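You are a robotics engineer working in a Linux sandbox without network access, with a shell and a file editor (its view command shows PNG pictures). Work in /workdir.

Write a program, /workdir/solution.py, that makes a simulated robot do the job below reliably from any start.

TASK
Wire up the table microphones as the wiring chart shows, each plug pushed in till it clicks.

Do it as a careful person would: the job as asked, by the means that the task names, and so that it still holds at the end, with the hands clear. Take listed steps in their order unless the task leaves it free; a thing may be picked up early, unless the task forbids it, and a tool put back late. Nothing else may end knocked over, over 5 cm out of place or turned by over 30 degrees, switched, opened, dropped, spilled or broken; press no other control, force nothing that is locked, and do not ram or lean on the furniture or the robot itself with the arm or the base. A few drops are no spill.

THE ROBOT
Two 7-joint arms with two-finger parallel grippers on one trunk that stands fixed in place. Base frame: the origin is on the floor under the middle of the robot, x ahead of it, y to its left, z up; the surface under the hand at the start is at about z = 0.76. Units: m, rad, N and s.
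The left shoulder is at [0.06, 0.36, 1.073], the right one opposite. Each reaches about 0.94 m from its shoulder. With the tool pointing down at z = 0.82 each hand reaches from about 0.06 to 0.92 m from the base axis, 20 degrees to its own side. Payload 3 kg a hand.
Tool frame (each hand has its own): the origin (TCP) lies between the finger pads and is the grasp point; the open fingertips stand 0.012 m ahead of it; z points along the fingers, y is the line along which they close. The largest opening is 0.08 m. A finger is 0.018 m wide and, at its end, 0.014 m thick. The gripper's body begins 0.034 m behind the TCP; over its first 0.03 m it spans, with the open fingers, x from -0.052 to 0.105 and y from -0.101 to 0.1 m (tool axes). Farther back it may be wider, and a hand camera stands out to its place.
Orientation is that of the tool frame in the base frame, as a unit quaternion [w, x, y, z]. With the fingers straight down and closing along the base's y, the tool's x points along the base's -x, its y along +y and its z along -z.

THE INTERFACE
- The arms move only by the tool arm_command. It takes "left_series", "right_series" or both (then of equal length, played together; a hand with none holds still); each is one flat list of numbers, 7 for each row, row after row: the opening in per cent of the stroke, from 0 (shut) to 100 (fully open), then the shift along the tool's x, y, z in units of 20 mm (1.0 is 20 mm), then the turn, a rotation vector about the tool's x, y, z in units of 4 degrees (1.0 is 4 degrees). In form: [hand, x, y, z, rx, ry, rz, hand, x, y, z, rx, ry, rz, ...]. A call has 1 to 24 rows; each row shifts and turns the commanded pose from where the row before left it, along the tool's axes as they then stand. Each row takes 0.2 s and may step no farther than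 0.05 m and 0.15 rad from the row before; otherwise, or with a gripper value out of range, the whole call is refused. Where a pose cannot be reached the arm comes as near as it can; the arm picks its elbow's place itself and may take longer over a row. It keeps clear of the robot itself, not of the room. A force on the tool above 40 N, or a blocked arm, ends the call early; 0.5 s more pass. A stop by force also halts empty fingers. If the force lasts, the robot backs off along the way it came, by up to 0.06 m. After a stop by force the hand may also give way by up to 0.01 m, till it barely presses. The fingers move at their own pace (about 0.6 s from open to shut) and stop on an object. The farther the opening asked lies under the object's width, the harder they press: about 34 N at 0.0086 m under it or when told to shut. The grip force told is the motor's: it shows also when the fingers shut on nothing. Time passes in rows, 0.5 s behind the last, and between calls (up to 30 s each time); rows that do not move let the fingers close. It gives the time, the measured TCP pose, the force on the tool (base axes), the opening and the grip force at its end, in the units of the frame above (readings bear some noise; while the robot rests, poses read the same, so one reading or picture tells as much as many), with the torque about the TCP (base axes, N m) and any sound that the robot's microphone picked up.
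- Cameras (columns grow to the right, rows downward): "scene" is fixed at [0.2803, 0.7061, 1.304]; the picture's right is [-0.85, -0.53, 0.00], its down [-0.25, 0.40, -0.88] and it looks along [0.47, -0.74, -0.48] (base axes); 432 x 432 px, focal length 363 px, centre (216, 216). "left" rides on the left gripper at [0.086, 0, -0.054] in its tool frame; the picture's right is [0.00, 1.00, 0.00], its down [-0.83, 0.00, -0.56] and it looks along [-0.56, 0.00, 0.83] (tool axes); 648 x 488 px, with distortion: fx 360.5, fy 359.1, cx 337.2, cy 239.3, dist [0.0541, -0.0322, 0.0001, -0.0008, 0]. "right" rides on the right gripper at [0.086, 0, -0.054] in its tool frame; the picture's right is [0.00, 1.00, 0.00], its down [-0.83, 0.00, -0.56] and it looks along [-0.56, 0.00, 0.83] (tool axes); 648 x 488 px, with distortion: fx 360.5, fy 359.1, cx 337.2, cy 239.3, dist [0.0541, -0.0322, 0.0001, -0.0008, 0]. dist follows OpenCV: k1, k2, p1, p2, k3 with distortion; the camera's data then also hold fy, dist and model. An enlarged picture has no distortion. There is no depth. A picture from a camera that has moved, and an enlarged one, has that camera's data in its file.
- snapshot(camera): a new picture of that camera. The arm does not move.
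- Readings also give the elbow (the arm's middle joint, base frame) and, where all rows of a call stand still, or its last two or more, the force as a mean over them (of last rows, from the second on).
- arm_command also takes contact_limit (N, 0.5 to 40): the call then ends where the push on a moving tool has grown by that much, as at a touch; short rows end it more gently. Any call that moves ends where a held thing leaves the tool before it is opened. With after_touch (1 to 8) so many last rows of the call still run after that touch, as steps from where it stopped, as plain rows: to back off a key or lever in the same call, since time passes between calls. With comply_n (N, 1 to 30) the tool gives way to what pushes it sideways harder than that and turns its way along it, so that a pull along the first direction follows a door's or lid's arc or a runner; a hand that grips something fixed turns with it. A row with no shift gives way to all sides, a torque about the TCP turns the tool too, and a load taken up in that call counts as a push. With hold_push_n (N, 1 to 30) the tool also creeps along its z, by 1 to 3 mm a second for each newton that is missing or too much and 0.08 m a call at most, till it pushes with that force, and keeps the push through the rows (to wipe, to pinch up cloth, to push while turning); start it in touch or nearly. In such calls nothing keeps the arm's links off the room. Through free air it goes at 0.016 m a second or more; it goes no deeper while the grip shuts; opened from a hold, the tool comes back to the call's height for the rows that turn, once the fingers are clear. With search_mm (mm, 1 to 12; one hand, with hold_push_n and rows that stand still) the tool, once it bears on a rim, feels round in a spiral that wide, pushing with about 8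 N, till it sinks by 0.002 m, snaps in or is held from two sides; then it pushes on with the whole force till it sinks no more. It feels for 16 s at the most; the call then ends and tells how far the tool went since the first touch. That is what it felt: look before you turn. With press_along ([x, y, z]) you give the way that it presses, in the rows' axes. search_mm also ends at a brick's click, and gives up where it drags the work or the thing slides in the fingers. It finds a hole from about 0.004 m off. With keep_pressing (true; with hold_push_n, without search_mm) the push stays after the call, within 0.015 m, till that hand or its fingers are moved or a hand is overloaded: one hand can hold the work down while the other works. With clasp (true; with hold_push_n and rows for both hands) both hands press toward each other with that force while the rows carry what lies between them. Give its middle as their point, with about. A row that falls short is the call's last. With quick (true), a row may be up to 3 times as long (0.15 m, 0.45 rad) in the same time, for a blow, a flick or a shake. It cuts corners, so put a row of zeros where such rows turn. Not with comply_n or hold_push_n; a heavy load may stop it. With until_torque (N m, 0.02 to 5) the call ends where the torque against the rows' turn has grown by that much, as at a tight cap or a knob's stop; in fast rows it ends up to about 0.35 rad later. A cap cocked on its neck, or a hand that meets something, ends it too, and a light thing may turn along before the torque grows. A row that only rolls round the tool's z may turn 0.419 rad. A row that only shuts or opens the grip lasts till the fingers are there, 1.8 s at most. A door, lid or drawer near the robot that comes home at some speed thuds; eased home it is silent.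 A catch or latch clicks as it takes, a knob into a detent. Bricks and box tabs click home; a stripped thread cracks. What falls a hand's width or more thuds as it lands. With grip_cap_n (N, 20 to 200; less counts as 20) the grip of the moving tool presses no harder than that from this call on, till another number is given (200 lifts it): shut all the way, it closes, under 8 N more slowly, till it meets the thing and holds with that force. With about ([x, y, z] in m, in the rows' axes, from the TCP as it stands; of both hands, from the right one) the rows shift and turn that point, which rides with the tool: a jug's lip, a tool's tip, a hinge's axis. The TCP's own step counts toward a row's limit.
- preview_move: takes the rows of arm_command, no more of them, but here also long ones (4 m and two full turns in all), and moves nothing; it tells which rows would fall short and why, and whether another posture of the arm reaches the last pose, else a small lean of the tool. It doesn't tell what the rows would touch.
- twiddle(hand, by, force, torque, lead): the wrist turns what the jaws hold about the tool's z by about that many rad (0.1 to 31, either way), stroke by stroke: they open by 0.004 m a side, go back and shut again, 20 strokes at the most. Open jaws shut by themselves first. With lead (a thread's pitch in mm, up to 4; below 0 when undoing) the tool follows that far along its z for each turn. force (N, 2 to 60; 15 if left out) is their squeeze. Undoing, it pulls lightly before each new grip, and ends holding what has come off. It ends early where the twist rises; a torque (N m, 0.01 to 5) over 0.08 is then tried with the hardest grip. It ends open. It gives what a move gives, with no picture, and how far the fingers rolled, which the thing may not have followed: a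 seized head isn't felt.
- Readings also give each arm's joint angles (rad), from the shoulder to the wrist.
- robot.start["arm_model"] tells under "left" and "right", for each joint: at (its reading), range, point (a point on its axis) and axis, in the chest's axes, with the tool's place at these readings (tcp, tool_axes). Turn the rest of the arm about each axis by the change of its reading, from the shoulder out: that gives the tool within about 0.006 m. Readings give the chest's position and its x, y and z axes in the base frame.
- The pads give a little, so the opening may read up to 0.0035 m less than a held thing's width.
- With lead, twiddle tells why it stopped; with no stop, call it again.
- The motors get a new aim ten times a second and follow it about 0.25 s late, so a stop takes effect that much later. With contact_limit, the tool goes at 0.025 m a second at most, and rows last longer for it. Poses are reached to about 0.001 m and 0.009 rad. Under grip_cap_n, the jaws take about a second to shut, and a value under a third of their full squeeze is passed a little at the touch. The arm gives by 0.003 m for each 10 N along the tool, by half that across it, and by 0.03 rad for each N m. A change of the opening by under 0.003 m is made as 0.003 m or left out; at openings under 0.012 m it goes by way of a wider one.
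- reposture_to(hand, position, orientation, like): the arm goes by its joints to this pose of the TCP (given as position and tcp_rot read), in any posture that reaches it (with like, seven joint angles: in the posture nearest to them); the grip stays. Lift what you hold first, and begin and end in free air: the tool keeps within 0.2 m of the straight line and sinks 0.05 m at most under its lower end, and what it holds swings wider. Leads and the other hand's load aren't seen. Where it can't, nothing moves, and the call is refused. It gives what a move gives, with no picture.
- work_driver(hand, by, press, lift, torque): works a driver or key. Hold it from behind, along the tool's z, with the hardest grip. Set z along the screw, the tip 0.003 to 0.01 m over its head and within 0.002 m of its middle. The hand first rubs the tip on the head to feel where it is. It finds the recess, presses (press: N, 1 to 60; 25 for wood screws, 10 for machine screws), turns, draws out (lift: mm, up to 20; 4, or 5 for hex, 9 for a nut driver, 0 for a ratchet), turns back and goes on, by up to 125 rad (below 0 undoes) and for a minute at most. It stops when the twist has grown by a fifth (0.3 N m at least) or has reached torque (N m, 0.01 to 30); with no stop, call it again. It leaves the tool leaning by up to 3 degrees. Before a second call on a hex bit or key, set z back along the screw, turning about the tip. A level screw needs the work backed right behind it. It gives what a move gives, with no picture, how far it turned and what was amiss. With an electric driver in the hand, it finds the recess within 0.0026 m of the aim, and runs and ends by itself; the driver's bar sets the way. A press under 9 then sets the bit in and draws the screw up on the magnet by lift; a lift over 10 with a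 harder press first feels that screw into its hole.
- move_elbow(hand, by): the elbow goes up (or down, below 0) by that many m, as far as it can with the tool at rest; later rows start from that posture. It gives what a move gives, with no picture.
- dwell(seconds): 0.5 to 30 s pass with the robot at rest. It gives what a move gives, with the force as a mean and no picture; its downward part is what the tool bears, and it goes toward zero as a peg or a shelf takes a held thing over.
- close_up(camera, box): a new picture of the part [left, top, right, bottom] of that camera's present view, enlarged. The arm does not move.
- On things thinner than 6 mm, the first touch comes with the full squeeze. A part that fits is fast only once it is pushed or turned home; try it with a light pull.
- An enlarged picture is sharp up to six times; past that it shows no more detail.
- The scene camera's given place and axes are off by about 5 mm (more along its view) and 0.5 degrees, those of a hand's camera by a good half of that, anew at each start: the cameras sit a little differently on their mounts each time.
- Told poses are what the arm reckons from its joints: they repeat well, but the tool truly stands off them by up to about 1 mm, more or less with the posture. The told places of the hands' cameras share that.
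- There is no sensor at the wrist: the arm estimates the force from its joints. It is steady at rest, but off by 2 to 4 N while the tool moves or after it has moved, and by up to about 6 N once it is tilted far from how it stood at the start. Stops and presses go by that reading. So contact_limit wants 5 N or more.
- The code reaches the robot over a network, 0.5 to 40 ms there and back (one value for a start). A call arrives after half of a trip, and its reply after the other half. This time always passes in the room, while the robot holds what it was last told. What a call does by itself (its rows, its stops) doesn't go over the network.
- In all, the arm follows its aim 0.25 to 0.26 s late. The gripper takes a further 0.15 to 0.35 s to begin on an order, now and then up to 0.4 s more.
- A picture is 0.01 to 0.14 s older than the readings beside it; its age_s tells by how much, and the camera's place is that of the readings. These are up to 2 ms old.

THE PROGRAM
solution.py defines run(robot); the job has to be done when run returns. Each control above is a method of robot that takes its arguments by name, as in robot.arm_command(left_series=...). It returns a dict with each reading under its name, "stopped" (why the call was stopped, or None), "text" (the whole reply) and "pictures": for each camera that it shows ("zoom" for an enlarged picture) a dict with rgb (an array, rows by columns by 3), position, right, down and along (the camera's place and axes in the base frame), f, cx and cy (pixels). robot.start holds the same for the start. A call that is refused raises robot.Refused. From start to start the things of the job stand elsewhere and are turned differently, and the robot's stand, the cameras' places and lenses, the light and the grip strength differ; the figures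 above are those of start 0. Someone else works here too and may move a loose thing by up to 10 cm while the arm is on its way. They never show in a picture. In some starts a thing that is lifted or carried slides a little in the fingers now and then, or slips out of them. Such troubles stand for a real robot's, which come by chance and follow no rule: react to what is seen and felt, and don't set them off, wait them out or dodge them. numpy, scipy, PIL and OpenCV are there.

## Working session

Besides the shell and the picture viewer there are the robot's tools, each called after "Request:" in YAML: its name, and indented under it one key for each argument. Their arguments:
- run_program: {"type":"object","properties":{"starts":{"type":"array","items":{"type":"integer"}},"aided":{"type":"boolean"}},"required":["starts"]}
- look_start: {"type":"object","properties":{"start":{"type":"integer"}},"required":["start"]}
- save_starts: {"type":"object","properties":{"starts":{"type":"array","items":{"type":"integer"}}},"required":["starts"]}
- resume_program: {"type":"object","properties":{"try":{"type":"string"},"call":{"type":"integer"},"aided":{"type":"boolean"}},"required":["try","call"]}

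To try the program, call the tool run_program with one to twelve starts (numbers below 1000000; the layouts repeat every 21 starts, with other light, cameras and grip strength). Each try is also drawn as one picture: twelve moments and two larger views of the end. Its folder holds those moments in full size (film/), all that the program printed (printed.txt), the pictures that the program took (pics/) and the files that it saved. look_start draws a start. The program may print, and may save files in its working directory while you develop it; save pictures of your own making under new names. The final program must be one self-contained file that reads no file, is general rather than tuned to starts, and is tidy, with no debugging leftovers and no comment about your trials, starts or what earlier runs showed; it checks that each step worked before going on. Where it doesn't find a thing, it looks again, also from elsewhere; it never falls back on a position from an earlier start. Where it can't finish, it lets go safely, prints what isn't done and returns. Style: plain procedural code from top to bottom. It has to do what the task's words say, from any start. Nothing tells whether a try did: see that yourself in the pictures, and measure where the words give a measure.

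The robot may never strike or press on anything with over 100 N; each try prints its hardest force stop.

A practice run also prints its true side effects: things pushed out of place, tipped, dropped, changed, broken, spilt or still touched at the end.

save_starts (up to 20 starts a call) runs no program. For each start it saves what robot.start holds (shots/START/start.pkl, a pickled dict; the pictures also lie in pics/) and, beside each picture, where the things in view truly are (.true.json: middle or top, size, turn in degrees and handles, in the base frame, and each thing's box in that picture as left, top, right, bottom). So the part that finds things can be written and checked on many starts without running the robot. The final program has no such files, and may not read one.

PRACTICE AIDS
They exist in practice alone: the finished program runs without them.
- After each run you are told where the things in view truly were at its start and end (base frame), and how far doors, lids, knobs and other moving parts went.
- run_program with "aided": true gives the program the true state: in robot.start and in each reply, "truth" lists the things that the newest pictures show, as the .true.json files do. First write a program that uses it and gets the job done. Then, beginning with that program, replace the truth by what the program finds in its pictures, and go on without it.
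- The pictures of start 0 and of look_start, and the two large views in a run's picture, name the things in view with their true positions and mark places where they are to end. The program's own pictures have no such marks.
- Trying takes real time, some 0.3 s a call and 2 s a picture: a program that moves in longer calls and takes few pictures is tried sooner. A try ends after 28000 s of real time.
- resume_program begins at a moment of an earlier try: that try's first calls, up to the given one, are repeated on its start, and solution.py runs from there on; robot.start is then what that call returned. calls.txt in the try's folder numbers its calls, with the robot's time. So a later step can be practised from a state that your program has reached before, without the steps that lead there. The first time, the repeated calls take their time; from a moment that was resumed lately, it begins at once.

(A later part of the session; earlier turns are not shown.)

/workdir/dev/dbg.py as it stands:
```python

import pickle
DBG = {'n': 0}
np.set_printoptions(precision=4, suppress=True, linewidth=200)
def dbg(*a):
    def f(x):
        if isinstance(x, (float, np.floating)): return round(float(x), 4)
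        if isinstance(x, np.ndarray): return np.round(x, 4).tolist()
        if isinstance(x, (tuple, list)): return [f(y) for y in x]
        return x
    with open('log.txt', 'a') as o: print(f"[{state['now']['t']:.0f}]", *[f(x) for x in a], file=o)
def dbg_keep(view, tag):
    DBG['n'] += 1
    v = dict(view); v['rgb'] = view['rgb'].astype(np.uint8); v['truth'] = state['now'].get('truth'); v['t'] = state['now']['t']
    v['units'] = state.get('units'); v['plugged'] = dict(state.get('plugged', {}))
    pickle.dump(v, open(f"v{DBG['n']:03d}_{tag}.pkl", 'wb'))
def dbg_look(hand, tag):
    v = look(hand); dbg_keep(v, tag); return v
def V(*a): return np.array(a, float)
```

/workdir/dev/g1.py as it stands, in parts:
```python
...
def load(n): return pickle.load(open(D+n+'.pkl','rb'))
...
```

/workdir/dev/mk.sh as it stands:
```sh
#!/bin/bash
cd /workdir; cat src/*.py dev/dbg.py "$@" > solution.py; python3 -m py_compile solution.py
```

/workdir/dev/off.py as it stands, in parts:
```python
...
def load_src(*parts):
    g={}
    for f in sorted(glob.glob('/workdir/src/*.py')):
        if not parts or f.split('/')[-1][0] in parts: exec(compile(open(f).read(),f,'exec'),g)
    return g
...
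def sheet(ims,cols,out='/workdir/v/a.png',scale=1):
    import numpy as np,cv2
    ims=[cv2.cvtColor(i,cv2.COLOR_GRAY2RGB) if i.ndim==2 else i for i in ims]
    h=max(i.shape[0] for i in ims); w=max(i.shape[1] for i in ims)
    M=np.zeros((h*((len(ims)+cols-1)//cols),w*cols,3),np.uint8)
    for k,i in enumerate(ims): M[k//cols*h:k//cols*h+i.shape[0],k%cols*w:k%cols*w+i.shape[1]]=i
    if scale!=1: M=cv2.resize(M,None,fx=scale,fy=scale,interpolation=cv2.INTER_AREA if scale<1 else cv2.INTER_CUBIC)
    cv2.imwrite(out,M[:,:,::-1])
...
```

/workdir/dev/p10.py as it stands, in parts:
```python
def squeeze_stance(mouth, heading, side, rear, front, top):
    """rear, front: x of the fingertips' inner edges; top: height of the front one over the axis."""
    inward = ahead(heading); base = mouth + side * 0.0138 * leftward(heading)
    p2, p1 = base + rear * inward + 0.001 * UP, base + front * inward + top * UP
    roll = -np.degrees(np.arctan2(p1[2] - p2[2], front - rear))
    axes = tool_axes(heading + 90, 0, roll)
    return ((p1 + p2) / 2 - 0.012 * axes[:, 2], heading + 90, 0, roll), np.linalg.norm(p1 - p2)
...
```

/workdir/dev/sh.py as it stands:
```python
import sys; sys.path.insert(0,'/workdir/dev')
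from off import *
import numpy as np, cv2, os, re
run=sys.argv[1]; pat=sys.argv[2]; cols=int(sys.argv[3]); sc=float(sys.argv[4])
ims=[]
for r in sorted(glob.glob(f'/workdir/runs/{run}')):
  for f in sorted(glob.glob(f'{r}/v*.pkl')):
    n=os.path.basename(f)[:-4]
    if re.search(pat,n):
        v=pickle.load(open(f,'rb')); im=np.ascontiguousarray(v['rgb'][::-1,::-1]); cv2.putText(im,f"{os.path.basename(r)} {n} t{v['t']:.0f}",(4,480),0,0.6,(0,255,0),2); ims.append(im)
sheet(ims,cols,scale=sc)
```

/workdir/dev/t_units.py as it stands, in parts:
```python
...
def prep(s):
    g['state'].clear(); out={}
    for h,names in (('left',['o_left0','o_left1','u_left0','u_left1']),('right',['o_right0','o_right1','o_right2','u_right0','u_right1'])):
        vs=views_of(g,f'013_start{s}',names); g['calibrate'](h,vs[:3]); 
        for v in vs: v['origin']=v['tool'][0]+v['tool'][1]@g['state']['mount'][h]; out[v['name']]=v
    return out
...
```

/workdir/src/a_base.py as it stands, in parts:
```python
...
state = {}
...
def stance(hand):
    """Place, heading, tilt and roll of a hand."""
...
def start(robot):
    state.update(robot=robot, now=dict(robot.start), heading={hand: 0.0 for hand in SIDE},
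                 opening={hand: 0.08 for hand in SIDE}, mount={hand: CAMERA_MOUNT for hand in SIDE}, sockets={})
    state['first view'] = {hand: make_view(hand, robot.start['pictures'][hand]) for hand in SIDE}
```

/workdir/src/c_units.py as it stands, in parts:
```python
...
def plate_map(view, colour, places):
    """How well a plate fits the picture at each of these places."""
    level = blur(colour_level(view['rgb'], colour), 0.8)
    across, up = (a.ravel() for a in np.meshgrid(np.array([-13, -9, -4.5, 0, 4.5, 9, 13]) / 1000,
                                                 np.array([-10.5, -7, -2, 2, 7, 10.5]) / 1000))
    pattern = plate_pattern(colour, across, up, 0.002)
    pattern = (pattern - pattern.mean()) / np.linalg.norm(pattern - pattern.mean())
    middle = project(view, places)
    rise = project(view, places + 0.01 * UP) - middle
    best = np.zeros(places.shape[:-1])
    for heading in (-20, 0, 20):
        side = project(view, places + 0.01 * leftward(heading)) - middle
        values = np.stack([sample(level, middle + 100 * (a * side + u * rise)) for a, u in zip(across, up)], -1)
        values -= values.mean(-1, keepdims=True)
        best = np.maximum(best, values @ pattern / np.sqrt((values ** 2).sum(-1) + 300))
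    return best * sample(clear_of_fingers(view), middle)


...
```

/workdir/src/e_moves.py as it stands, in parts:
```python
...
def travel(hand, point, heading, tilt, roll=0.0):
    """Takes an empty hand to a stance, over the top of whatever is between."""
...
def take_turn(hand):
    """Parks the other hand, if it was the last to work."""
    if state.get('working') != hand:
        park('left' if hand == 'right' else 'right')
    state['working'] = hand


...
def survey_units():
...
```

```bash
cd /workdir && R=$(ls runs | tail -1); cat runs/$R/log.txt; python3 dev/sh.py $R 'v00[345]' 3 0.7
```

```text
[49] start [0.774, -0.355, 0.784] -89.0 90 []
[55] above [0.774, -0.355, 0.784] -89.0 90 []
[56] near [-36.8, -13.7, 3.9] [33.7, -13.8, 33.6] [1.3, -0.1, -2.4] [-0.04, 0.02, 0.28] 0.0  
[57] down [-36.7, -13.8, 1.9] [33.8, -13.8, 31.6] [0.6, 0.2, -1.8] [-0.05, 0.02, 0.24] 0.0  
[58] down [-36.5, -13.7, 0.6] [33.9, -13.7, 30.5] [0.6, 0.4, -0.1] [-0.08, -0.05, 0.23] 0.1  
[58] down [-36.3, -13.7, 0.2] [34.0, -13.7, 30.5] [-1.1, 0.4, 2.9] [-0.08, -0.18, 0.25] 0.2  
[59] down [-36.2, -13.7, 0.0] [34.0, -13.7, 30.5] [-2.4, 0.3, 5.0] [-0.06, -0.27, 0.24] 0.0  
[60] down [-36.0, -13.6, -0.3] [34.0, -13.7, 30.6] [-3.8, 0.4, 8.0] [-0.05, -0.4, 0.25] 0.1  
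[60] down [0.774, -0.355, 0.784] -89.0 90 []
[60] down [-35.9, -13.7, -0.9] [33.7, -13.7, 30.2] [-5.5, 0.4, 11.0] [-0.04, -0.52, 0.24] 0.1  
[62] 1 [-33.6, -13.8, -1.1] [33.8, -13.8, 30.6] [1.0, -1.0, 11.1] [0.05, -0.36, 0.17] 2.2  
[63] 2 [-31.9, -13.8, -1.7] [33.3, -13.8, 30.6] [4.7, -0.2, 10.3] [-0.03, -0.27, 0.26] 5.5  
[64] 3 [-31.1, -14.0, -1.5] [30.7, -13.9, 30.6] [1.0, -0.2, 10.7] [0.0, -0.25, 0.35] 7.0  
[66] 4 [-30.5, -14.2, -2.1] [28.8, -14.1, 30.5] [-1.6, -1.3, 10.1] [-0.04, -0.25, 0.47] 10.2  
[67] 5 [-28.8, -14.1, -1.6] [25.3, -14.3, 30.5] [-5.3, 0.4, 11.2] [-0.05, -0.45, 0.34] 4.3  
[69] 6 [-28.3, -14.1, -2.3] [24.2, -14.1, 30.6] [-6.1, 0.2, 10.3] [0.01, -0.3, 0.27] 9.4  
[71] 7 [-27.0, -14.0, -1.6] [20.6, -14.0, 30.7] [-8.3, -0.8, 10.4] [0.13, -0.23, 0.33] 6.9  
[72] 8 [-26.3, -14.0, -2.9] [19.6, -14.1, 30.5] [-6.3, -1.0, 12.6] [0.06, 0.13, 0.42] 13.2  
[74] 9 [-25.1, -13.6, -2.6] [16.4, -13.7, 30.4] [-10.8, -1.6, 11.4] [0.29, 0.0, 0.29] 9.8  
[76] 10 [-23.0, -13.6, -2.9] [14.3, -13.8, 30.4] [-11.1, -1.2, 10.6] [0.2, -0.22, 0.2] 9.7 heard: snap 
[76] end [0.783, -0.354, 0.784] -88.0 91 []
[79] off [0.783, -0.354, 0.784] -88.0 89 []
```

View /workdir/v/a.png

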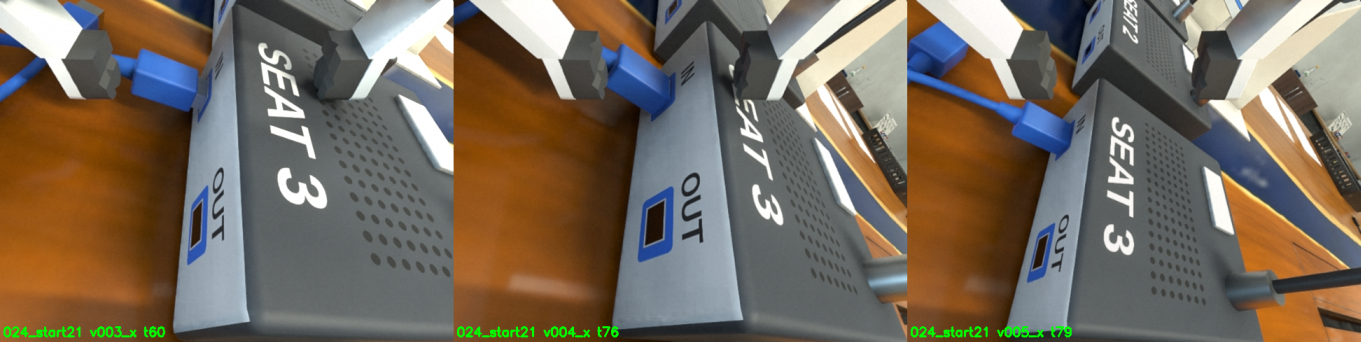

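```bash
cd /workdir
cat dev/t_units.py; cat dev/e8.py | head -20; python3 - <<'EOF'
import pickle,glob
for f in sorted(glob.glob('/workdir/runs/013_start0/o_*.pkl')):
    p=pickle.load(open(f,'rb')); h='left' if 'left' in f else 'right'; print(f.split('/')[-1], p['now'][h+'_position'], p['now'][h+'_tcp_rot'], p['now'][h+'_opening'])
EOF
```

```text
import sys; sys.path.insert(0,'dev')
from off import *
import numpy as np
g=load_src()
def prep(s):
    g['state'].clear(); out={}
    for h,names in (('left',['o_left0','o_left1','u_left0','u_left1']),('right',['o_right0','o_right1','o_right2','u_right0','u_right1'])):
        vs=views_of(g,f'013_start{s}',names); g['calibrate'](h,vs[:3]); 
        for v in vs: v['origin']=v['tool'][0]+v['tool'][1]@g['state']['mount'][h]; out[v['name']]=v
    return out
if __name__=='__main__':
  for s in range(10):
    V=prep(s); t=time.time()
    vs=[v for n,v in V.items() if n[0]=='u' or n in('o_right1','o_right2','o_right0')]
    u=g['find_units'](vs)
    if u is None:
        print(s,'none',np.round(g['find_plates'](vs,'blue'),3)[:,:2].tolist(),np.round(g['find_plates'](vs,'red'),3).tolist()); continue
    o=[]
    for n,un in u.items():
        p0,h0=un['place'].copy(),un['heading']
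        si=g['fit_unit'](un,list(V.values()))
        o.append(f"({un['place'][0]:.3f},{un['place'][1]:.3f},{un['heading']:.0f} d{np.linalg.norm(un['place']-p0)*1000:.1f},{un['heading']-h0:.0f} z{un.get('rise',9)*1000:.1f} n{len(si)})")
    print(s,*o,round(time.time()-t,1))
def run(robot):
    begin(robot)
    move('left',[0.62,0.40,0.95],frame(0,-30))
    snap('left','open'); zoom('left',[100,330,260,450],'openL'); zoom('left',[430,330,590,450],'openR')
    r=grip('left',40); print(r['left_opening']); snap('left','mid'); zoom('left',[210,310,470,470],'midz')
    r=grip('left',0); print(r['left_opening']); snap('left','shut'); zoom('left',[260,330,420,450],'shutz')
    grip('left',100)
    # plugs from straight above and from the side
    for n,P in (('w',[0.761,0.335,0.766]),('r',[0.624,0.326,0.766]),('b',[0.691,-0.07,0.766])):
        for k,tilt in enumerate((-34,)):
            R=frame(0,tilt); cam=np.array(P)+[0,0,0.2]
            if n=='w': cam+=[0,0,0.03]
            move('left',cam-R@[0.086,0,-0.054],R); pic=snap('left',f'top_{n}'); u,v=project(pic,P)
            zoom('left',[u-72,v-54,u+72,v+54],f'top_{n}z')
    for n,P in (('b',[0.582,-0.238,0.766]),):
        R=frame(9,25); move('right',[0.60,-0.238,0.9],R); move('right',[0.54,-0.245,0.80],R); pic=snap('right',f'side_{n}'); u,v=project(pic,P)
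        zoom('right',[u-100,v-75,u+100,v+75],f'side_{n}z')
o_left0.pkl [0.6621, 0.3803, 0.9804] [-0.173, 0.0, 0.985, -0.002] 0.08
o_left1.pkl [0.6611, 0.0996, 0.9774] [-0.175, -0.003, 0.985, 0.004] 0.08
o_right0.pkl [0.662, -0.5797, 0.9803] [-0.174, -0.002, 0.985, 0.0] 0.08
o_right1.pkl [0.663, -0.3601, 0.9799] [-0.174, 0.004, 0.985, -0.001] 0.08
o_right2.pkl [0.662, -0.141, 0.9801] [-0.174, 0.002, 0.985, -0.001] 0.08
```

```bash
cd /workdir && cat > dev/p11.py <<'EOF'

def run(robot):
    start(robot)
    for v in survey_units(): dbg_keep(v, 'unit')
    dbg(state['units'] is not None)
    for h, ys in (('left', (0.33, 0.11)), ('right', (-0.11, -0.33, -0.55))):
        take_turn(h)
        for y in ys:
            travel(h, V(0.655, y, 1.0), 0, -18); dbg_look(h, 'over'); dbg(stance(h))
EOF
dev/mk.sh dev/p11.py
```

```text
(no output)
```

Request:
run_program:
  starts: [10,11,12,13,14,15,16,17,18,19]
  aided: true

```text
start 10: the program ran to its end; ended at 27 s after 21 calls; force stops 0; side effects: none; picture: runs/025_start10/film.png
truly, at the start (base frame, m): red audio lead middle [0.703, 0.222, 0.763]; red audio plug middle [0.668, 0.383, 0.766], turned 12.0 degrees; red audio plug middle [0.737, 0.06, 0.766], turned -168.0 degrees; white usb lead middle [0.63, 0.2, 0.763]; white usb plug middle [0.631, 0.363, 0.766], turned -1.0 degrees; white usb plug middle [0.628, 0.038, 0.766], turned 179.0 degrees; blue network lead middle [0.729, 0.028, 0.763]; blue network plug middle [0.694, 0.189, 0.766], turned 12.0 degrees; blue network plug middle [0.764, -0.133, 0.766], turned -168.0 degrees; blue network lead middle [0.651, -0.243, 0.763]; blue network plug middle [0.681, -0.082, 0.766], turned -11.0 degrees; blue network plug middle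 [0.621, -0.405, 0.766], turned 169.0 degrees; blue network lead middle [0.692, -0.246, 0.763]; blue network plug middle [0.722, -0.084, 0.766], turned -11.0 degrees; blue network plug middle [0.662, -0.407, 0.766], turned 169.0 degrees; blue network lead middle [0.728, -0.378, 0.763]
truly, at the end (base frame, m): red audio lead middle [0.703, 0.222, 0.763]; red audio plug middle [0.668, 0.383, 0.766], turned 12.0 degrees; red audio plug middle [0.737, 0.06, 0.766], turned -168.0 degrees; white usb lead middle [0.63, 0.2, 0.763]; white usb plug middle [0.631, 0.363, 0.766], turned -1.0 degrees; white usb plug middle [0.628, 0.038, 0.766], turned 179.0 degrees; blue network lead middle [0.729, 0.028, 0.763]; blue network plug middle [0.694, 0.189, 0.766], turned 12.0 degrees; blue network plug middle [0.764, -0.133, 0.766], turned -168.0 degrees; blue network lead middle [0.651, -0.243, 0.763]; blue network plug middle [0.681, -0.082, 0.766], turned -11.0 degrees; blue network plug middle [0.621, -0.405, 0.766], turned 169.0 degrees; blue network lead middle [0.692, -0.246, 0.763]; blue network plug middle [0.722, -0.084, 0.766], turned -11.0 degrees; blue network plug middle [0.662, -0.407, 0.766], turned 169.0 degrees; blue network lead middle [0.728, -0.378, 0.763]

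start 11: the program ran to its end; ended at 26 s after 21 calls; force stops 0; side effects: none; picture: runs/025_start11/film.png
truly, at the start (base frame, m): red audio lead middle [0.593, 0.236, 0.763]; red audio plug middle [0.59, 0.401, 0.766], turned 1.0 degrees; red audio plug middle [0.596, 0.071, 0.766], turned -179.0 degrees; white usb lead middle [0.639, 0.237, 0.763]; white usb plug middle [0.638, 0.399, 0.766], turned 0.0 degrees; white usb plug middle [0.64, 0.074, 0.766], turned -180.0 degrees; blue network lead middle [0.696, 0.143, 0.763]; blue network plug middle [0.687, 0.307, 0.766], turned 3.0 degrees; blue network plug middle [0.704, -0.021, 0.766], turned -177.0 degrees; blue network lead middle [0.603, -0.208, 0.763]; blue network plug middle [0.608, -0.043, 0.766], turned -1.0 degrees; blue network plug middle [0.599, -0.372, 0.766], turned 179.0 degrees; blue network lead middle [0.65, -0.177, 0.763]; blue network plug middle [0.659, -0.012, 0.766], turned -3.0 degrees; blue network plug middle [0.64, -0.341, 0.766], turned 177.0 degrees; blue network lead middle [0.725, -0.303, 0.763]
truly, at the end (base frame, m): red audio lead middle [0.593, 0.236, 0.763]; red audio plug middle [0.59, 0.401, 0.766], turned 1.0 degrees; red audio plug middle [0.596, 0.071, 0.766], turned -179.0 degrees; white usb lead middle [0.639, 0.237, 0.763]; white usb plug middle [0.638, 0.399, 0.766], turned 0.0 degrees; white usb plug middle [0.64, 0.074, 0.766], turned -180.0 degrees; blue network lead middle [0.696, 0.143, 0.763]; blue network plug middle [0.687, 0.307, 0.766], turned 3.0 degrees; blue network plug middle [0.704, -0.021, 0.766], turned -177.0 degrees; blue network lead middle [0.603, -0.208, 0.763]; blue network plug middle [0.608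, -0.043, 0.766], turned -1.0 degrees; blue network plug middle [0.599, -0.372, 0.766], turned 179.0 degrees; blue network lead middle [0.65, -0.177, 0.763]; blue network plug middle [0.659, -0.012, 0.766], turned -3.0 degrees; blue network plug middle [0.64, -0.341, 0.766], turned 177.0 degrees; blue network lead middle [0.725, -0.303, 0.763]

start 12: the program ran to its end; ended at 27 s after 21 calls; force stops 0; side effects: none; picture: runs/025_start12/film.png
truly, at the start (base frame, m): red audio lead middle [0.622, 0.242, 0.763]; red audio plug middle [0.649, 0.404, 0.766], turned -21.0 degrees; red audio plug middle [0.621, 0.078, 0.766], turned 177.0 degrees; white usb lead middle [0.656, 0.179, 0.763]; white usb plug middle [0.665, 0.342, 0.766], turned -5.0 degrees; white usb plug middle [0.655, 0.016, 0.766], turned -180.0 degrees; blue network lead middle [0.726, 0.277, 0.763]; blue network plug middle [0.698, 0.439, 0.766], turned 10.0 degrees; blue network plug middle [0.754, 0.115, 0.766], turned -170.0 degrees; blue network lead middle [0.599, -0.274, 0.763]; blue network plug middle [0.613, -0.111, 0.766], turned -5.0 degrees; blue network plug middle [0.584, -0.438, 0.766], turned 175.0 degrees; blue network lead middle [0.724, -0.146, 0.763]; blue network plug middle [0.698, 0.015, 0.766], turned 4.0 degrees; blue network plug middle [0.757, -0.306, 0.766], turned -170.0 degrees; blue network lead middle [0.72, -0.22, 0.764]
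truly, at the end (base frame, m): red audio lead middle [0.622, 0.242, 0.763]; red audio plug middle [0.649, 0.404, 0.766], turned -21.0 degrees; red audio plug middle [0.621, 0.078, 0.766], turned 177.0 degrees; white usb lead middle [0.656, 0.179, 0.763]; white usb plug middle [0.665, 0.342, 0.766], turned -5.0 degrees; white usb plug middle [0.655, 0.016, 0.766], turned -180.0 degrees; blue network lead middle [0.726, 0.277, 0.763]; blue network plug middle [0.698, 0.439, 0.766], turned 10.0 degrees; blue network plug middle [0.754, 0.115, 0.766], turned -170.0 degrees; blue network lead middle [0.599, -0.274, 0.763]; blue network plug middle [0.613, -0.111, 0.766], turned -5.0 degrees; blue network plug middle [0.584, -0.438, 0.766], turned 175.0 degrees; blue network lead middle [0.724, -0.146, 0.763]; blue network plug middle [0.698, 0.015, 0.766], turned 4.0 degrees; blue network plug middle [0.757, -0.306, 0.766], turned -170.0 degrees; blue network lead middle [0.72, -0.22, 0.764]

start 13: the program ran to its end; ended at 28 s after 21 calls; force stops 0; side effects: none; picture: runs/025_start13/film.png
truly, at the start (base frame, m): red audio lead middle [0.613, 0.093, 0.763]; red audio plug middle [0.625, 0.258, 0.766], turned -2.0 degrees; red audio plug middle [0.597, -0.071, 0.766], turned 175.0 degrees; white usb lead middle [0.633, 0.181, 0.763]; white usb plug middle [0.629, 0.343, 0.766], turned 5.0 degrees; white usb plug middle [0.635, 0.018, 0.766], turned -179.0 degrees; blue network lead middle [0.721, 0.097, 0.763]; blue network plug middle [0.68, 0.256, 0.766], turned 14.0 degrees; blue network plug middle [0.761, -0.063, 0.766], turned -166.0 degrees; blue network lead middle [0.592, -0.38, 0.763]; blue network plug middle [0.586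, -0.216, 0.766], turned 2.0 degrees; blue network plug middle [0.598, -0.545, 0.766], turned -178.0 degrees; blue network lead middle [0.644, -0.288, 0.763]; blue network plug middle [0.65, -0.123, 0.766], turned -2.0 degrees; blue network plug middle [0.637, -0.452, 0.766], turned 178.0 degrees; blue network lead middle [0.75, -0.307, 0.763]
truly, at the end (base frame, m): red audio lead middle [0.613, 0.093, 0.763]; red audio plug middle [0.625, 0.258, 0.766], turned -2.0 degrees; red audio plug middle [0.597, -0.071, 0.766], turned 175.0 degrees; white usb lead middle [0.633, 0.181, 0.763]; white usb plug middle [0.629, 0.343, 0.766], turned 5.0 degrees; white usb plug middle [0.635, 0.018, 0.766], turned -179.0 degrees; blue network lead middle [0.721, 0.097, 0.763]; blue network plug middle [0.68, 0.256, 0.766], turned 14.0 degrees; blue network plug middle [0.761, -0.063, 0.766], turned -166.0 degrees; blue network lead middle [0.592, -0.38, 0.763]; blue network plug middle [0.586, -0.216, 0.766], turned 2.0 degrees; blue network plug middle [0.598, -0.545, 0.766], turned -178.0 degrees; blue network lead middle [0.644, -0.288, 0.763]; blue network plug middle [0.65, -0.123, 0.766], turned -2.0 degrees; blue network plug middle [0.637, -0.452, 0.766], turned 178.0 degrees; blue network lead middle [0.75, -0.307, 0.763]

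start 14: the program ran to its end; ended at 28 s after 21 calls; force stops 0; side effects: none; picture: runs/025_start14/film.png
truly, at the start (base frame, m): red audio lead middle [0.634, 0.023, 0.763]; red audio plug middle [0.599, 0.185, 0.766], turned 12.0 degrees; red audio plug middle [0.669, -0.138, 0.766], turned -168.0 degrees; white usb lead middle [0.757, 0.248, 0.763]; white usb plug middle [0.743, 0.41, 0.766], turned 5.0 degrees; white usb plug middle [0.77, 0.086, 0.766], turned -175.0 degrees; blue network lead middle [0.722, 0.008, 0.763]; blue network plug middle [0.713, 0.172, 0.766], turned 3.0 degrees; blue network plug middle [0.73, -0.156, 0.766], turned -177.0 degrees; blue network lead middle [0.629, -0.285, 0.763]; blue network plug middle [0.63, -0.12, 0.766], turned 0.0 degrees; blue network plug middle [0.629, -0.449, 0.766], turned 180.0 degrees; blue network lead middle [0.689, -0.388, 0.765]; blue network plug middle [0.736, -0.231, 0.766], turned -17.0 degrees; blue network plug middle [0.649, -0.548, 0.766], turned 167.0 degrees; blue network lead middle [0.685, -0.377, 0.763]
truly, at the end (base frame, m): red audio lead middle [0.634, 0.023, 0.763]; red audio plug middle [0.599, 0.185, 0.766], turned 12.0 degrees; red audio plug middle [0.669, -0.138, 0.766], turned -168.0 degrees; white usb lead middle [0.757, 0.248, 0.763]; white usb plug middle [0.743, 0.41, 0.766], turned 5.0 degrees; white usb plug middle [0.77, 0.086, 0.766], turned -175.0 degrees; blue network lead middle [0.722, 0.008, 0.763]; blue network plug middle [0.713, 0.172, 0.766], turned 3.0 degrees; blue network plug middle [0.73, -0.156, 0.766], turned -177.0 degrees; blue network lead middle [0.629, -0.285, 0.763]; blue network plug middle [0.63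, -0.12, 0.766], turned 0.0 degrees; blue network plug middle [0.629, -0.449, 0.766], turned 180.0 degrees; blue network lead middle [0.689, -0.388, 0.765]; blue network plug middle [0.736, -0.231, 0.766], turned -17.0 degrees; blue network plug middle [0.649, -0.548, 0.766], turned 167.0 degrees; blue network lead middle [0.685, -0.377, 0.763]

start 15: the program ran to its end; ended at 26 s after 21 calls; force stops 0; side effects: none; picture: runs/025_start15/film.png
truly, at the start (base frame, m): red audio lead middle [0.682, 0.146, 0.764]; red audio plug middle [0.67, 0.311, 0.767], turned 5.0 degrees; red audio plug middle [0.693, -0.018, 0.766], turned -176.0 degrees; white usb lead middle [0.719, 0.071, 0.764]; white usb plug middle [0.665, 0.222, 0.767], turned 26.0 degrees; white usb plug middle [0.762, -0.085, 0.766], turned -164.0 degrees; blue network lead middle [0.684, 0.266, 0.764]; blue network plug middle [0.689, 0.431, 0.766], turned -2.0 degrees; blue network plug middle [0.673, 0.102, 0.768], turned 173.0 degrees; blue network lead middle [0.581, -0.267, 0.764]; blue network plug middle [0.565, -0.105, 0.766], turned 8.0 degrees; blue network plug middle [0.547, -0.419, 0.766], turned 146.0 degrees; blue network lead middle [0.606, -0.346, 0.764]; blue network plug middle [0.665, -0.198, 0.766], turned -32.0 degrees; blue network plug middle [0.598, -0.508, 0.766], turned -176.0 degrees; blue network lead middle [0.689, -0.256, 0.763]
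truly, at the end (base frame, m): red audio lead middle [0.682, 0.146, 0.764]; red audio plug middle [0.67, 0.311, 0.767], turned 5.0 degrees; red audio plug middle [0.693, -0.018, 0.766], turned -176.0 degrees; white usb lead middle [0.719, 0.071, 0.764]; white usb plug middle [0.665, 0.222, 0.767], turned 26.0 degrees; white usb plug middle [0.762, -0.085, 0.766], turned -164.0 degrees; blue network lead middle [0.684, 0.266, 0.764]; blue network plug middle [0.689, 0.431, 0.766], turned -2.0 degrees; blue network plug middle [0.673, 0.102, 0.768], turned 173.0 degrees; blue network lead middle [0.581, -0.267, 0.764]; blue network plug middle [0.565, -0.105, 0.766], turned 8.0 degrees; blue network plug middle [0.547, -0.419, 0.766], turned 146.0 degrees; blue network lead middle [0.606, -0.346, 0.764]; blue network plug middle [0.665, -0.198, 0.766], turned -32.0 degrees; blue network plug middle [0.598, -0.508, 0.766], turned -176.0 degrees; blue network lead middle [0.689, -0.256, 0.763]

start 16: the program ran to its end; ended at 27 s after 21 calls; force stops 0; side effects: none; picture: runs/025_start16/film.png
truly, at the start (base frame, m): red audio lead middle [0.672, 0.165, 0.763]; red audio plug middle [0.666, 0.33, 0.766], turned 3.0 degrees; red audio plug middle [0.676, 0.0, 0.766], turned -178.0 degrees; white usb lead middle [0.705, 0.244, 0.763]; white usb plug middle [0.656, 0.399, 0.766], turned 15.0 degrees; white usb plug middle [0.76, 0.091, 0.766], turned -163.0 degrees; blue network lead middle [0.709, 0.201, 0.765]; blue network plug middle [0.703, 0.365, 0.766], turned 6.0 degrees; blue network plug middle [0.711, 0.037, 0.766], turned -176.0 degrees; blue network lead middle [0.599, -0.262, 0.763]; blue network plug middle [0.601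, -0.097, 0.766], turned -1.0 degrees; blue network plug middle [0.597, -0.426, 0.766], turned 179.0 degrees; blue network lead middle [0.748, -0.212, 0.764]; blue network plug middle [0.778, -0.05, 0.766], turned -8.0 degrees; blue network plug middle [0.709, -0.371, 0.767], turned 166.0 degrees; blue network lead middle [0.722, -0.308, 0.763]
truly, at the end (base frame, m): red audio lead middle [0.672, 0.165, 0.763]; red audio plug middle [0.666, 0.33, 0.766], turned 3.0 degrees; red audio plug middle [0.676, 0.0, 0.766], turned -178.0 degrees; white usb lead middle [0.705, 0.244, 0.763]; white usb plug middle [0.656, 0.399, 0.766], turned 15.0 degrees; white usb plug middle [0.76, 0.091, 0.766], turned -163.0 degrees; blue network lead middle [0.709, 0.201, 0.765]; blue network plug middle [0.703, 0.365, 0.766], turned 6.0 degrees; blue network plug middle [0.711, 0.037, 0.766], turned -176.0 degrees; blue network lead middle [0.599, -0.262, 0.763]; blue network plug middle [0.601, -0.097, 0.766], turned -1.0 degrees; blue network plug middle [0.597, -0.426, 0.766], turned 179.0 degrees; blue network lead middle [0.748, -0.212, 0.764]; blue network plug middle [0.778, -0.05, 0.766], turned -8.0 degrees; blue network plug middle [0.709, -0.371, 0.767], turned 166.0 degrees; blue network lead middle [0.722, -0.308, 0.763]

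start 17: the program ran to its end; ended at 28 s after 21 calls; force stops 0; side effects: none; picture: runs/025_start17/film.png
truly, at the start (base frame, m): red audio lead middle [0.582, 0.177, 0.764]; red audio plug middle [0.572, 0.339, 0.767], turned 10.0 degrees; red audio plug middle [0.578, 0.013, 0.766], turned -177.0 degrees; white usb lead middle [0.601, 0.295, 0.764]; white usb plug middle [0.61, 0.455, 0.766], turned -7.0 degrees; white usb plug middle [0.643, 0.146, 0.767], turned -147.0 degrees; blue network lead middle [0.718, 0.165, 0.763]; blue network plug middle [0.687, 0.326, 0.766], turned 11.0 degrees; blue network plug middle [0.749, 0.003, 0.766], turned -169.0 degrees; blue network lead middle [0.585, -0.268, 0.763]; blue network plug middle [0.577, -0.103, 0.766], turned 3.0 degrees; blue network plug middle [0.593, -0.432, 0.766], turned -177.0 degrees; blue network lead middle [0.66, -0.185, 0.763]; blue network plug middle [0.651, -0.021, 0.766], turned 3.0 degrees; blue network plug middle [0.668, -0.35, 0.766], turned -177.0 degrees; blue network lead middle [0.721, -0.307, 0.763]
truly, at the end (base frame, m): red audio lead middle [0.582, 0.177, 0.764]; red audio plug middle [0.572, 0.339, 0.767], turned 10.0 degrees; red audio plug middle [0.578, 0.013, 0.766], turned -177.0 degrees; white usb lead middle [0.601, 0.295, 0.764]; white usb plug middle [0.61, 0.455, 0.766], turned -7.0 degrees; white usb plug middle [0.643, 0.146, 0.767], turned -147.0 degrees; blue network lead middle [0.718, 0.165, 0.763]; blue network plug middle [0.687, 0.326, 0.766], turned 11.0 degrees; blue network plug middle [0.749, 0.003, 0.766], turned -169.0 degrees; blue network lead middle [0.585, -0.268, 0.763]; blue network plug middle [0.577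, -0.103, 0.766], turned 3.0 degrees; blue network plug middle [0.593, -0.432, 0.766], turned -177.0 degrees; blue network lead middle [0.66, -0.185, 0.763]; blue network plug middle [0.651, -0.021, 0.766], turned 3.0 degrees; blue network plug middle [0.668, -0.35, 0.766], turned -177.0 degrees; blue network lead middle [0.721, -0.307, 0.763]

start 18: the program ran to its end; ended at 27 s after 21 calls; force stops 0; side effects: none; picture: runs/025_start18/film.png
truly, at the start (base frame, m): red audio lead middle [0.597, 0.113, 0.763]; red audio plug middle [0.613, 0.278, 0.766], turned -5.0 degrees; red audio plug middle [0.582, -0.051, 0.766], turned 175.0 degrees; white usb lead middle [0.658, 0.212, 0.763]; white usb plug middle [0.669, 0.374, 0.766], turned -4.0 degrees; white usb plug middle [0.646, 0.05, 0.766], turned 176.0 degrees; blue network lead middle [0.706, 0.147, 0.763]; blue network plug middle [0.728, 0.31, 0.766], turned -8.0 degrees; blue network plug middle [0.684, -0.016, 0.766], turned 172.0 degrees; blue network lead middle [0.642, -0.274, 0.763]; blue network plug middle [0.674, -0.113, 0.766], turned -11.0 degrees; blue network plug middle [0.61, -0.435, 0.766], turned 169.0 degrees; blue network lead middle [0.755, -0.25, 0.763]; blue network plug middle [0.756, -0.085, 0.766], turned -2.0 degrees; blue network plug middle [0.769, -0.414, 0.766], turned -170.0 degrees; blue network lead middle [0.731, -0.354, 0.763]
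truly, at the end (base frame, m): red audio lead middle [0.597, 0.113, 0.763]; red audio plug middle [0.613, 0.278, 0.766], turned -5.0 degrees; red audio plug middle [0.582, -0.051, 0.766], turned 175.0 degrees; white usb lead middle [0.658, 0.212, 0.763]; white usb plug middle [0.669, 0.374, 0.766], turned -4.0 degrees; white usb plug middle [0.646, 0.05, 0.766], turned 176.0 degrees; blue network lead middle [0.706, 0.147, 0.763]; blue network plug middle [0.728, 0.31, 0.766], turned -8.0 degrees; blue network plug middle [0.684, -0.016, 0.766], turned 172.0 degrees; blue network lead middle [0.642, -0.274, 0.763]; blue network plug middle [0.674, -0.113, 0.766], turned -11.0 degrees; blue network plug middle [0.61, -0.435, 0.766], turned 169.0 degrees; blue network lead middle [0.755, -0.25, 0.763]; blue network plug middle [0.756, -0.085, 0.766], turned -2.0 degrees; blue network plug middle [0.769, -0.414, 0.766], turned -170.0 degrees; blue network lead middle [0.731, -0.354, 0.763]

start 19: the program ran to its end; ended at 25 s after 21 calls; force stops 0; side effects: none; picture: runs/025_start19/film.png
truly, at the start (base frame, m): red audio lead middle [0.612, 0.135, 0.763]; red audio plug middle [0.632, 0.299, 0.766], turned -7.0 degrees; red audio plug middle [0.591, -0.029, 0.766], turned 173.0 degrees; white usb lead middle [0.67, 0.193, 0.763]; white usb plug middle [0.693, 0.354, 0.766], turned -8.0 degrees; white usb plug middle [0.648, 0.032, 0.766], turned 172.0 degrees; blue network lead middle [0.725, 0.173, 0.763]; blue network plug middle [0.734, 0.337, 0.766], turned -3.0 degrees; blue network plug middle [0.715, 0.009, 0.766], turned 177.0 degrees; blue network lead middle [0.595, -0.311, 0.763]; blue network plug middle [0.581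, -0.147, 0.766], turned 5.0 degrees; blue network plug middle [0.608, -0.475, 0.766], turned -175.0 degrees; blue network lead middle [0.756, -0.373, 0.763]; blue network plug middle [0.733, -0.21, 0.766], turned 8.0 degrees; blue network plug middle [0.779, -0.536, 0.766], turned -172.0 degrees; blue network lead middle [0.714, -0.312, 0.763]
truly, at the end (base frame, m): red audio lead middle [0.612, 0.135, 0.763]; red audio plug middle [0.632, 0.299, 0.766], turned -7.0 degrees; red audio plug middle [0.591, -0.029, 0.766], turned 173.0 degrees; white usb lead middle [0.67, 0.193, 0.763]; white usb plug middle [0.693, 0.354, 0.766], turned -8.0 degrees; white usb plug middle [0.648, 0.032, 0.766], turned 172.0 degrees; blue network lead middle [0.725, 0.173, 0.763]; blue network plug middle [0.734, 0.337, 0.766], turned -3.0 degrees; blue network plug middle [0.715, 0.009, 0.766], turned 177.0 degrees; blue network lead middle [0.595, -0.311, 0.763]; blue network plug middle [0.581, -0.147, 0.766], turned 5.0 degrees; blue network plug middle [0.608, -0.475, 0.766], turned -175.0 degrees; blue network lead middle [0.756, -0.373, 0.763]; blue network plug middle [0.733, -0.21, 0.766], turned 8.0 degrees; blue network plug middle [0.779, -0.536, 0.766], turned -172.0 degrees; blue network lead middle [0.714, -0.312, 0.763]
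```

```bash
cd /workdir
cat > dev/data.py <<'EOF'
import sys,os; sys.path.insert(0,'/workdir/dev')
from off import *
import numpy as np, cv2
def loadv(f):
    v=pickle.load(open(f,'rb')); v['rgb']=v['rgb'].astype(np.float32); return v
def true_plugs(g,truth):
    out=[]; k=-1
    for t in truth or []:
        if 'lead' in t['name']: k+=1
        elif 'plug' in t['name']:
            c=t['name'].split()[0]; h=t['yaw']+90
            out.append({'colour':c,'heading':h,'tilt':t['tilt'],'lead':k,'place':np.array(t['centre'])-g['ahead'](h)*(g['TIP_LENGTH'][c]-g['BOOT_LENGTH'])/2})
    return out
def layout(g,s):
    f=f'/workdir/dev/cache/l{s}.pkl'
    if not os.path.exists(f):
        os.makedirs('/workdir/dev/cache',exist_ok=True)
        if s<10:
            import t_units; V=t_units.prep(s); gg=t_units.g
            units=gg['find_units']([v for n,v in V.items() if n[0]=='u' or 'right' in n]); over=[v for n,v in V.items() if n[0]=='o']; allv=list(V.values())
        else:
            allv=[loadv(x) for x in sorted(glob.glob(f'/workdir/runs/025_start{s}/v*.pkl'))]; over=allv[4:]; units=allv[-1]['units']; gg=g
        if units:
            for u in units.values(): gg['fit_unit'](u,allv)
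        plugs=[]
        for v in over:
            for p in true_plugs(g,v['truth']):
                if not any(np.linalg.norm(p['place']-q['place'])<0.004 for q in plugs): plugs.append(p)
        pickle.dump((over,units,plugs),open(f,'wb'))
    return pickle.load(open(f,'rb'))
EOF
cat > dev/t_ortho.py <<'EOF'
import sys; sys.path.insert(0,'/workdir/dev')
from data import *
g=load_src(); ims=[]
x,y=np.meshgrid(np.arange(0.90,0.50,-0.0015),np.arange(0.54,-0.74,-0.0015),indexing='ij'); P=np.dstack([x,y,np.full_like(x,0.765)])
for s in range(int(sys.argv[1]),int(sys.argv[2])):
    over,units,plugs=layout(g,s); print(s,units is not None,len(plugs),end='; ')
    best=np.zeros(x.shape); out=np.zeros(x.shape+(3,))
    for v in over:
        px=g['project'](v,P); w=g['sample'](g['clear_of_fingers'](v),px)/np.linalg.norm(P-v['origin'],axis=-1); c=g['sample'](v['rgb'],px); m=w>best; out[m]=c[m]; best=np.maximum(best,w)
    im=out.astype(np.uint8)
    for u in (units or {}).values():
        a=[u['place']+k*u['size'][1]/2*g['leftward'](u['heading']) for k in (-1,1)]
        cv2.line(im,*[(int((0.54-p[1])/0.0015),int((0.9-p[0])/0.0015)) for p in a],(0,255,0),1)
    cv2.putText(im,str(s),(4,20),0,0.7,(255,255,0),2); ims.append(im)
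sheet(ims,2)
EOF
python3 dev/t_ortho.py 10 20
```

```text
10 True 10; 11 True 10; 12 True 11; 13 True 10; 14 True 10; 15 True 11; 16 True 11; 17 True 11; 18 True 10; 19 True 11; 
```

View /workdir/v/a.png

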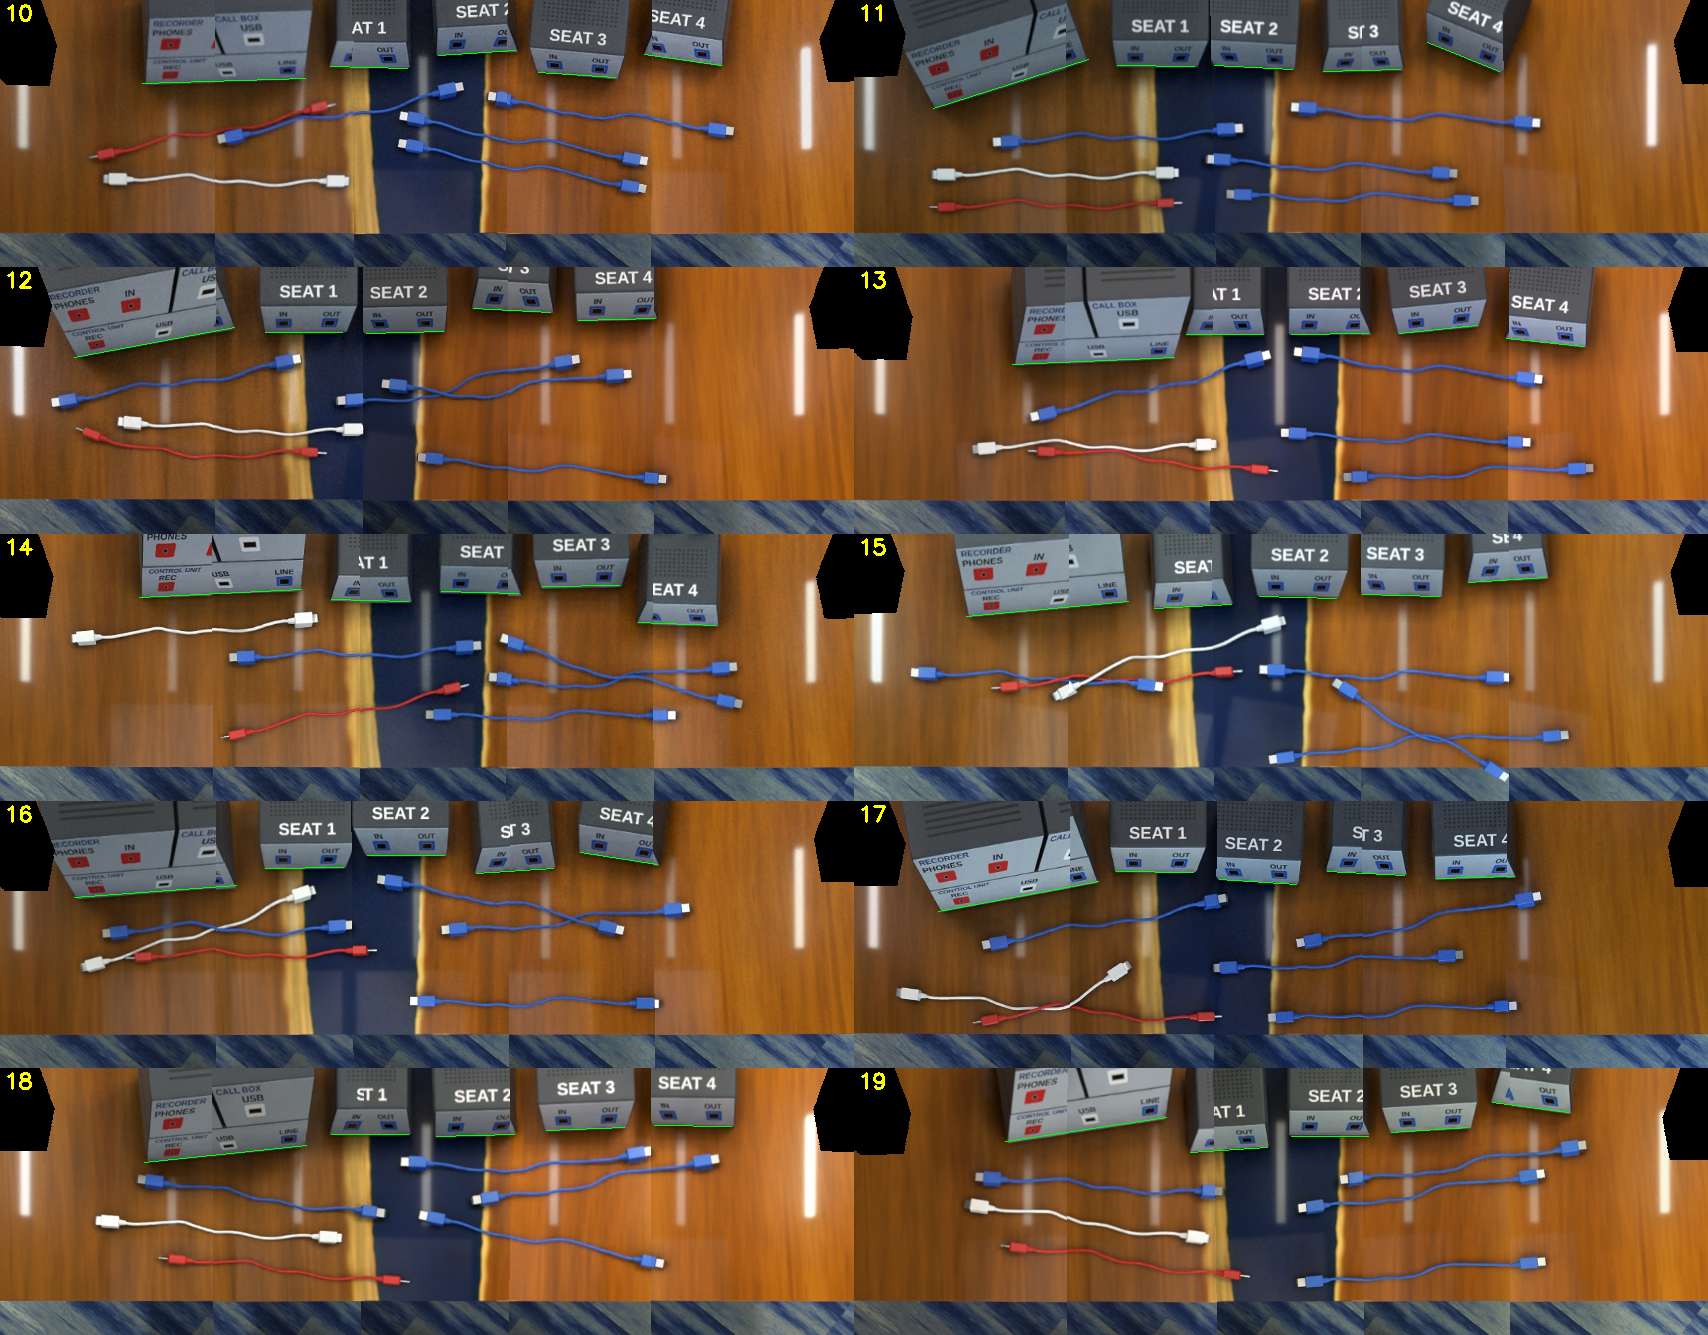

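```bash
cd /workdir
cat > dev/t_lev.py <<'EOF'
import sys; sys.path.insert(0,'/workdir/dev')
from data import *
g=load_src()
x,y=np.meshgrid(np.arange(0.74,0.555,-0.002),np.arange(0.54,-0.74,-0.002),indexing='ij'); P=np.dstack([x,y,np.full_like(x,0.765)])
for s in range(20):
    over,units,plugs=layout(g,s); o={c:[] for c in ('blue','red','white')}; bg={c:[] for c in o}; med=[]
    for v in over:
        free=g['clear_of_fingers'](v); px=g['project'](v,P); m=g['sample'](free,px)>0.9; im=g['sample'](v['rgb'],px); med.append(np.median(im[m].max(-1)))
        for c in o:
            lv=g['colour_level'](v['rgb'],c); bg[c].append(np.percentile(g['sample'](lv,px)[m],92))
            for p in plugs:
                q=g['project'](v,p['place']+0.005*g['UP'])[None]
                if p['colour']==c and g['sample'](free,q)[0]>0.9: o[c].append(g['sample'](g['blur'](lv,1.5),q)[0])
    print(s,f'med {min(med):.0f}-{max(med):.0f}',*[f"{c} {min(o[c]):.0f}-{max(o[c]):.0f} bg {max(bg[c]):.0f};" for c in o])
EOF
python3 dev/t_lev.py
```

```text
0 med 108-128 blue 63-90 bg 27; red 95-99 bg 13; white 192-215 bg 71;
1 med 107-150 blue 55-88 bg 33; red 88-118 bg 24; white 211-247 bg 78;
2 med 104-139 blue 81-141 bg 44; red 79-114 bg 9; white 205-254 bg 84;
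3 med 115-159 blue 98-126 bg 41; red 85-106 bg 17; white 221-253 bg 85;
4 med 117-148 blue 78-106 bg 36; red 88-95 bg 11; white 220-232 bg 73;
5 med 90-140 blue 67-102 bg 28; red 81-98 bg 16; white 173-192 bg 64;
6 med 87-133 blue 83-110 bg 33; red 77-108 bg 8; white 193-219 bg 64;
7 med 121-144 blue 83-117 bg 42; red 97-118 bg 9; white 212-243 bg 86;
8 med 101-134 blue 79-118 bg 34; red 81-99 bg 11; white 210-234 bg 78;
9 med 99-126 blue 74-98 bg 33; red 72-87 bg 13; white 178-228 bg 67;
10 med 111-156 blue 88-116 bg 42; red 38-99 bg 12; white 208-238 bg 87;
11 med 92-143 blue 89-121 bg 43; red 71-97 bg 6; white 197-237 bg 82;
12 med 114-163 blue 72-113 bg 36; red 88-110 bg 15; white 207-239 bg 92;
13 med 124-172 blue 91-129 bg 38; red 99-118 bg 17; white 224-253 bg 86;
14 med 122-152 blue 92-122 bg 44; red 85-100 bg 6; white 246-254 bg 82;
15 med 135-155 blue 103-135 bg 44; red 73-93 bg 1; white 237-254 bg 107;
16 med 112-159 blue 84-122 bg 40; red 82-89 bg 8; white 209-254 bg 84;
17 med 91-122 blue 85-126 bg 37; red 79-97 bg 7; white 189-229 bg 69;
18 med 123-177 blue 77-115 bg 36; red 103-110 bg 14; white 236-252 bg 93;
19 med 114-162 blue 81-110 bg 37; red 88-123 bg 12; white 212-242 bg 80;
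```

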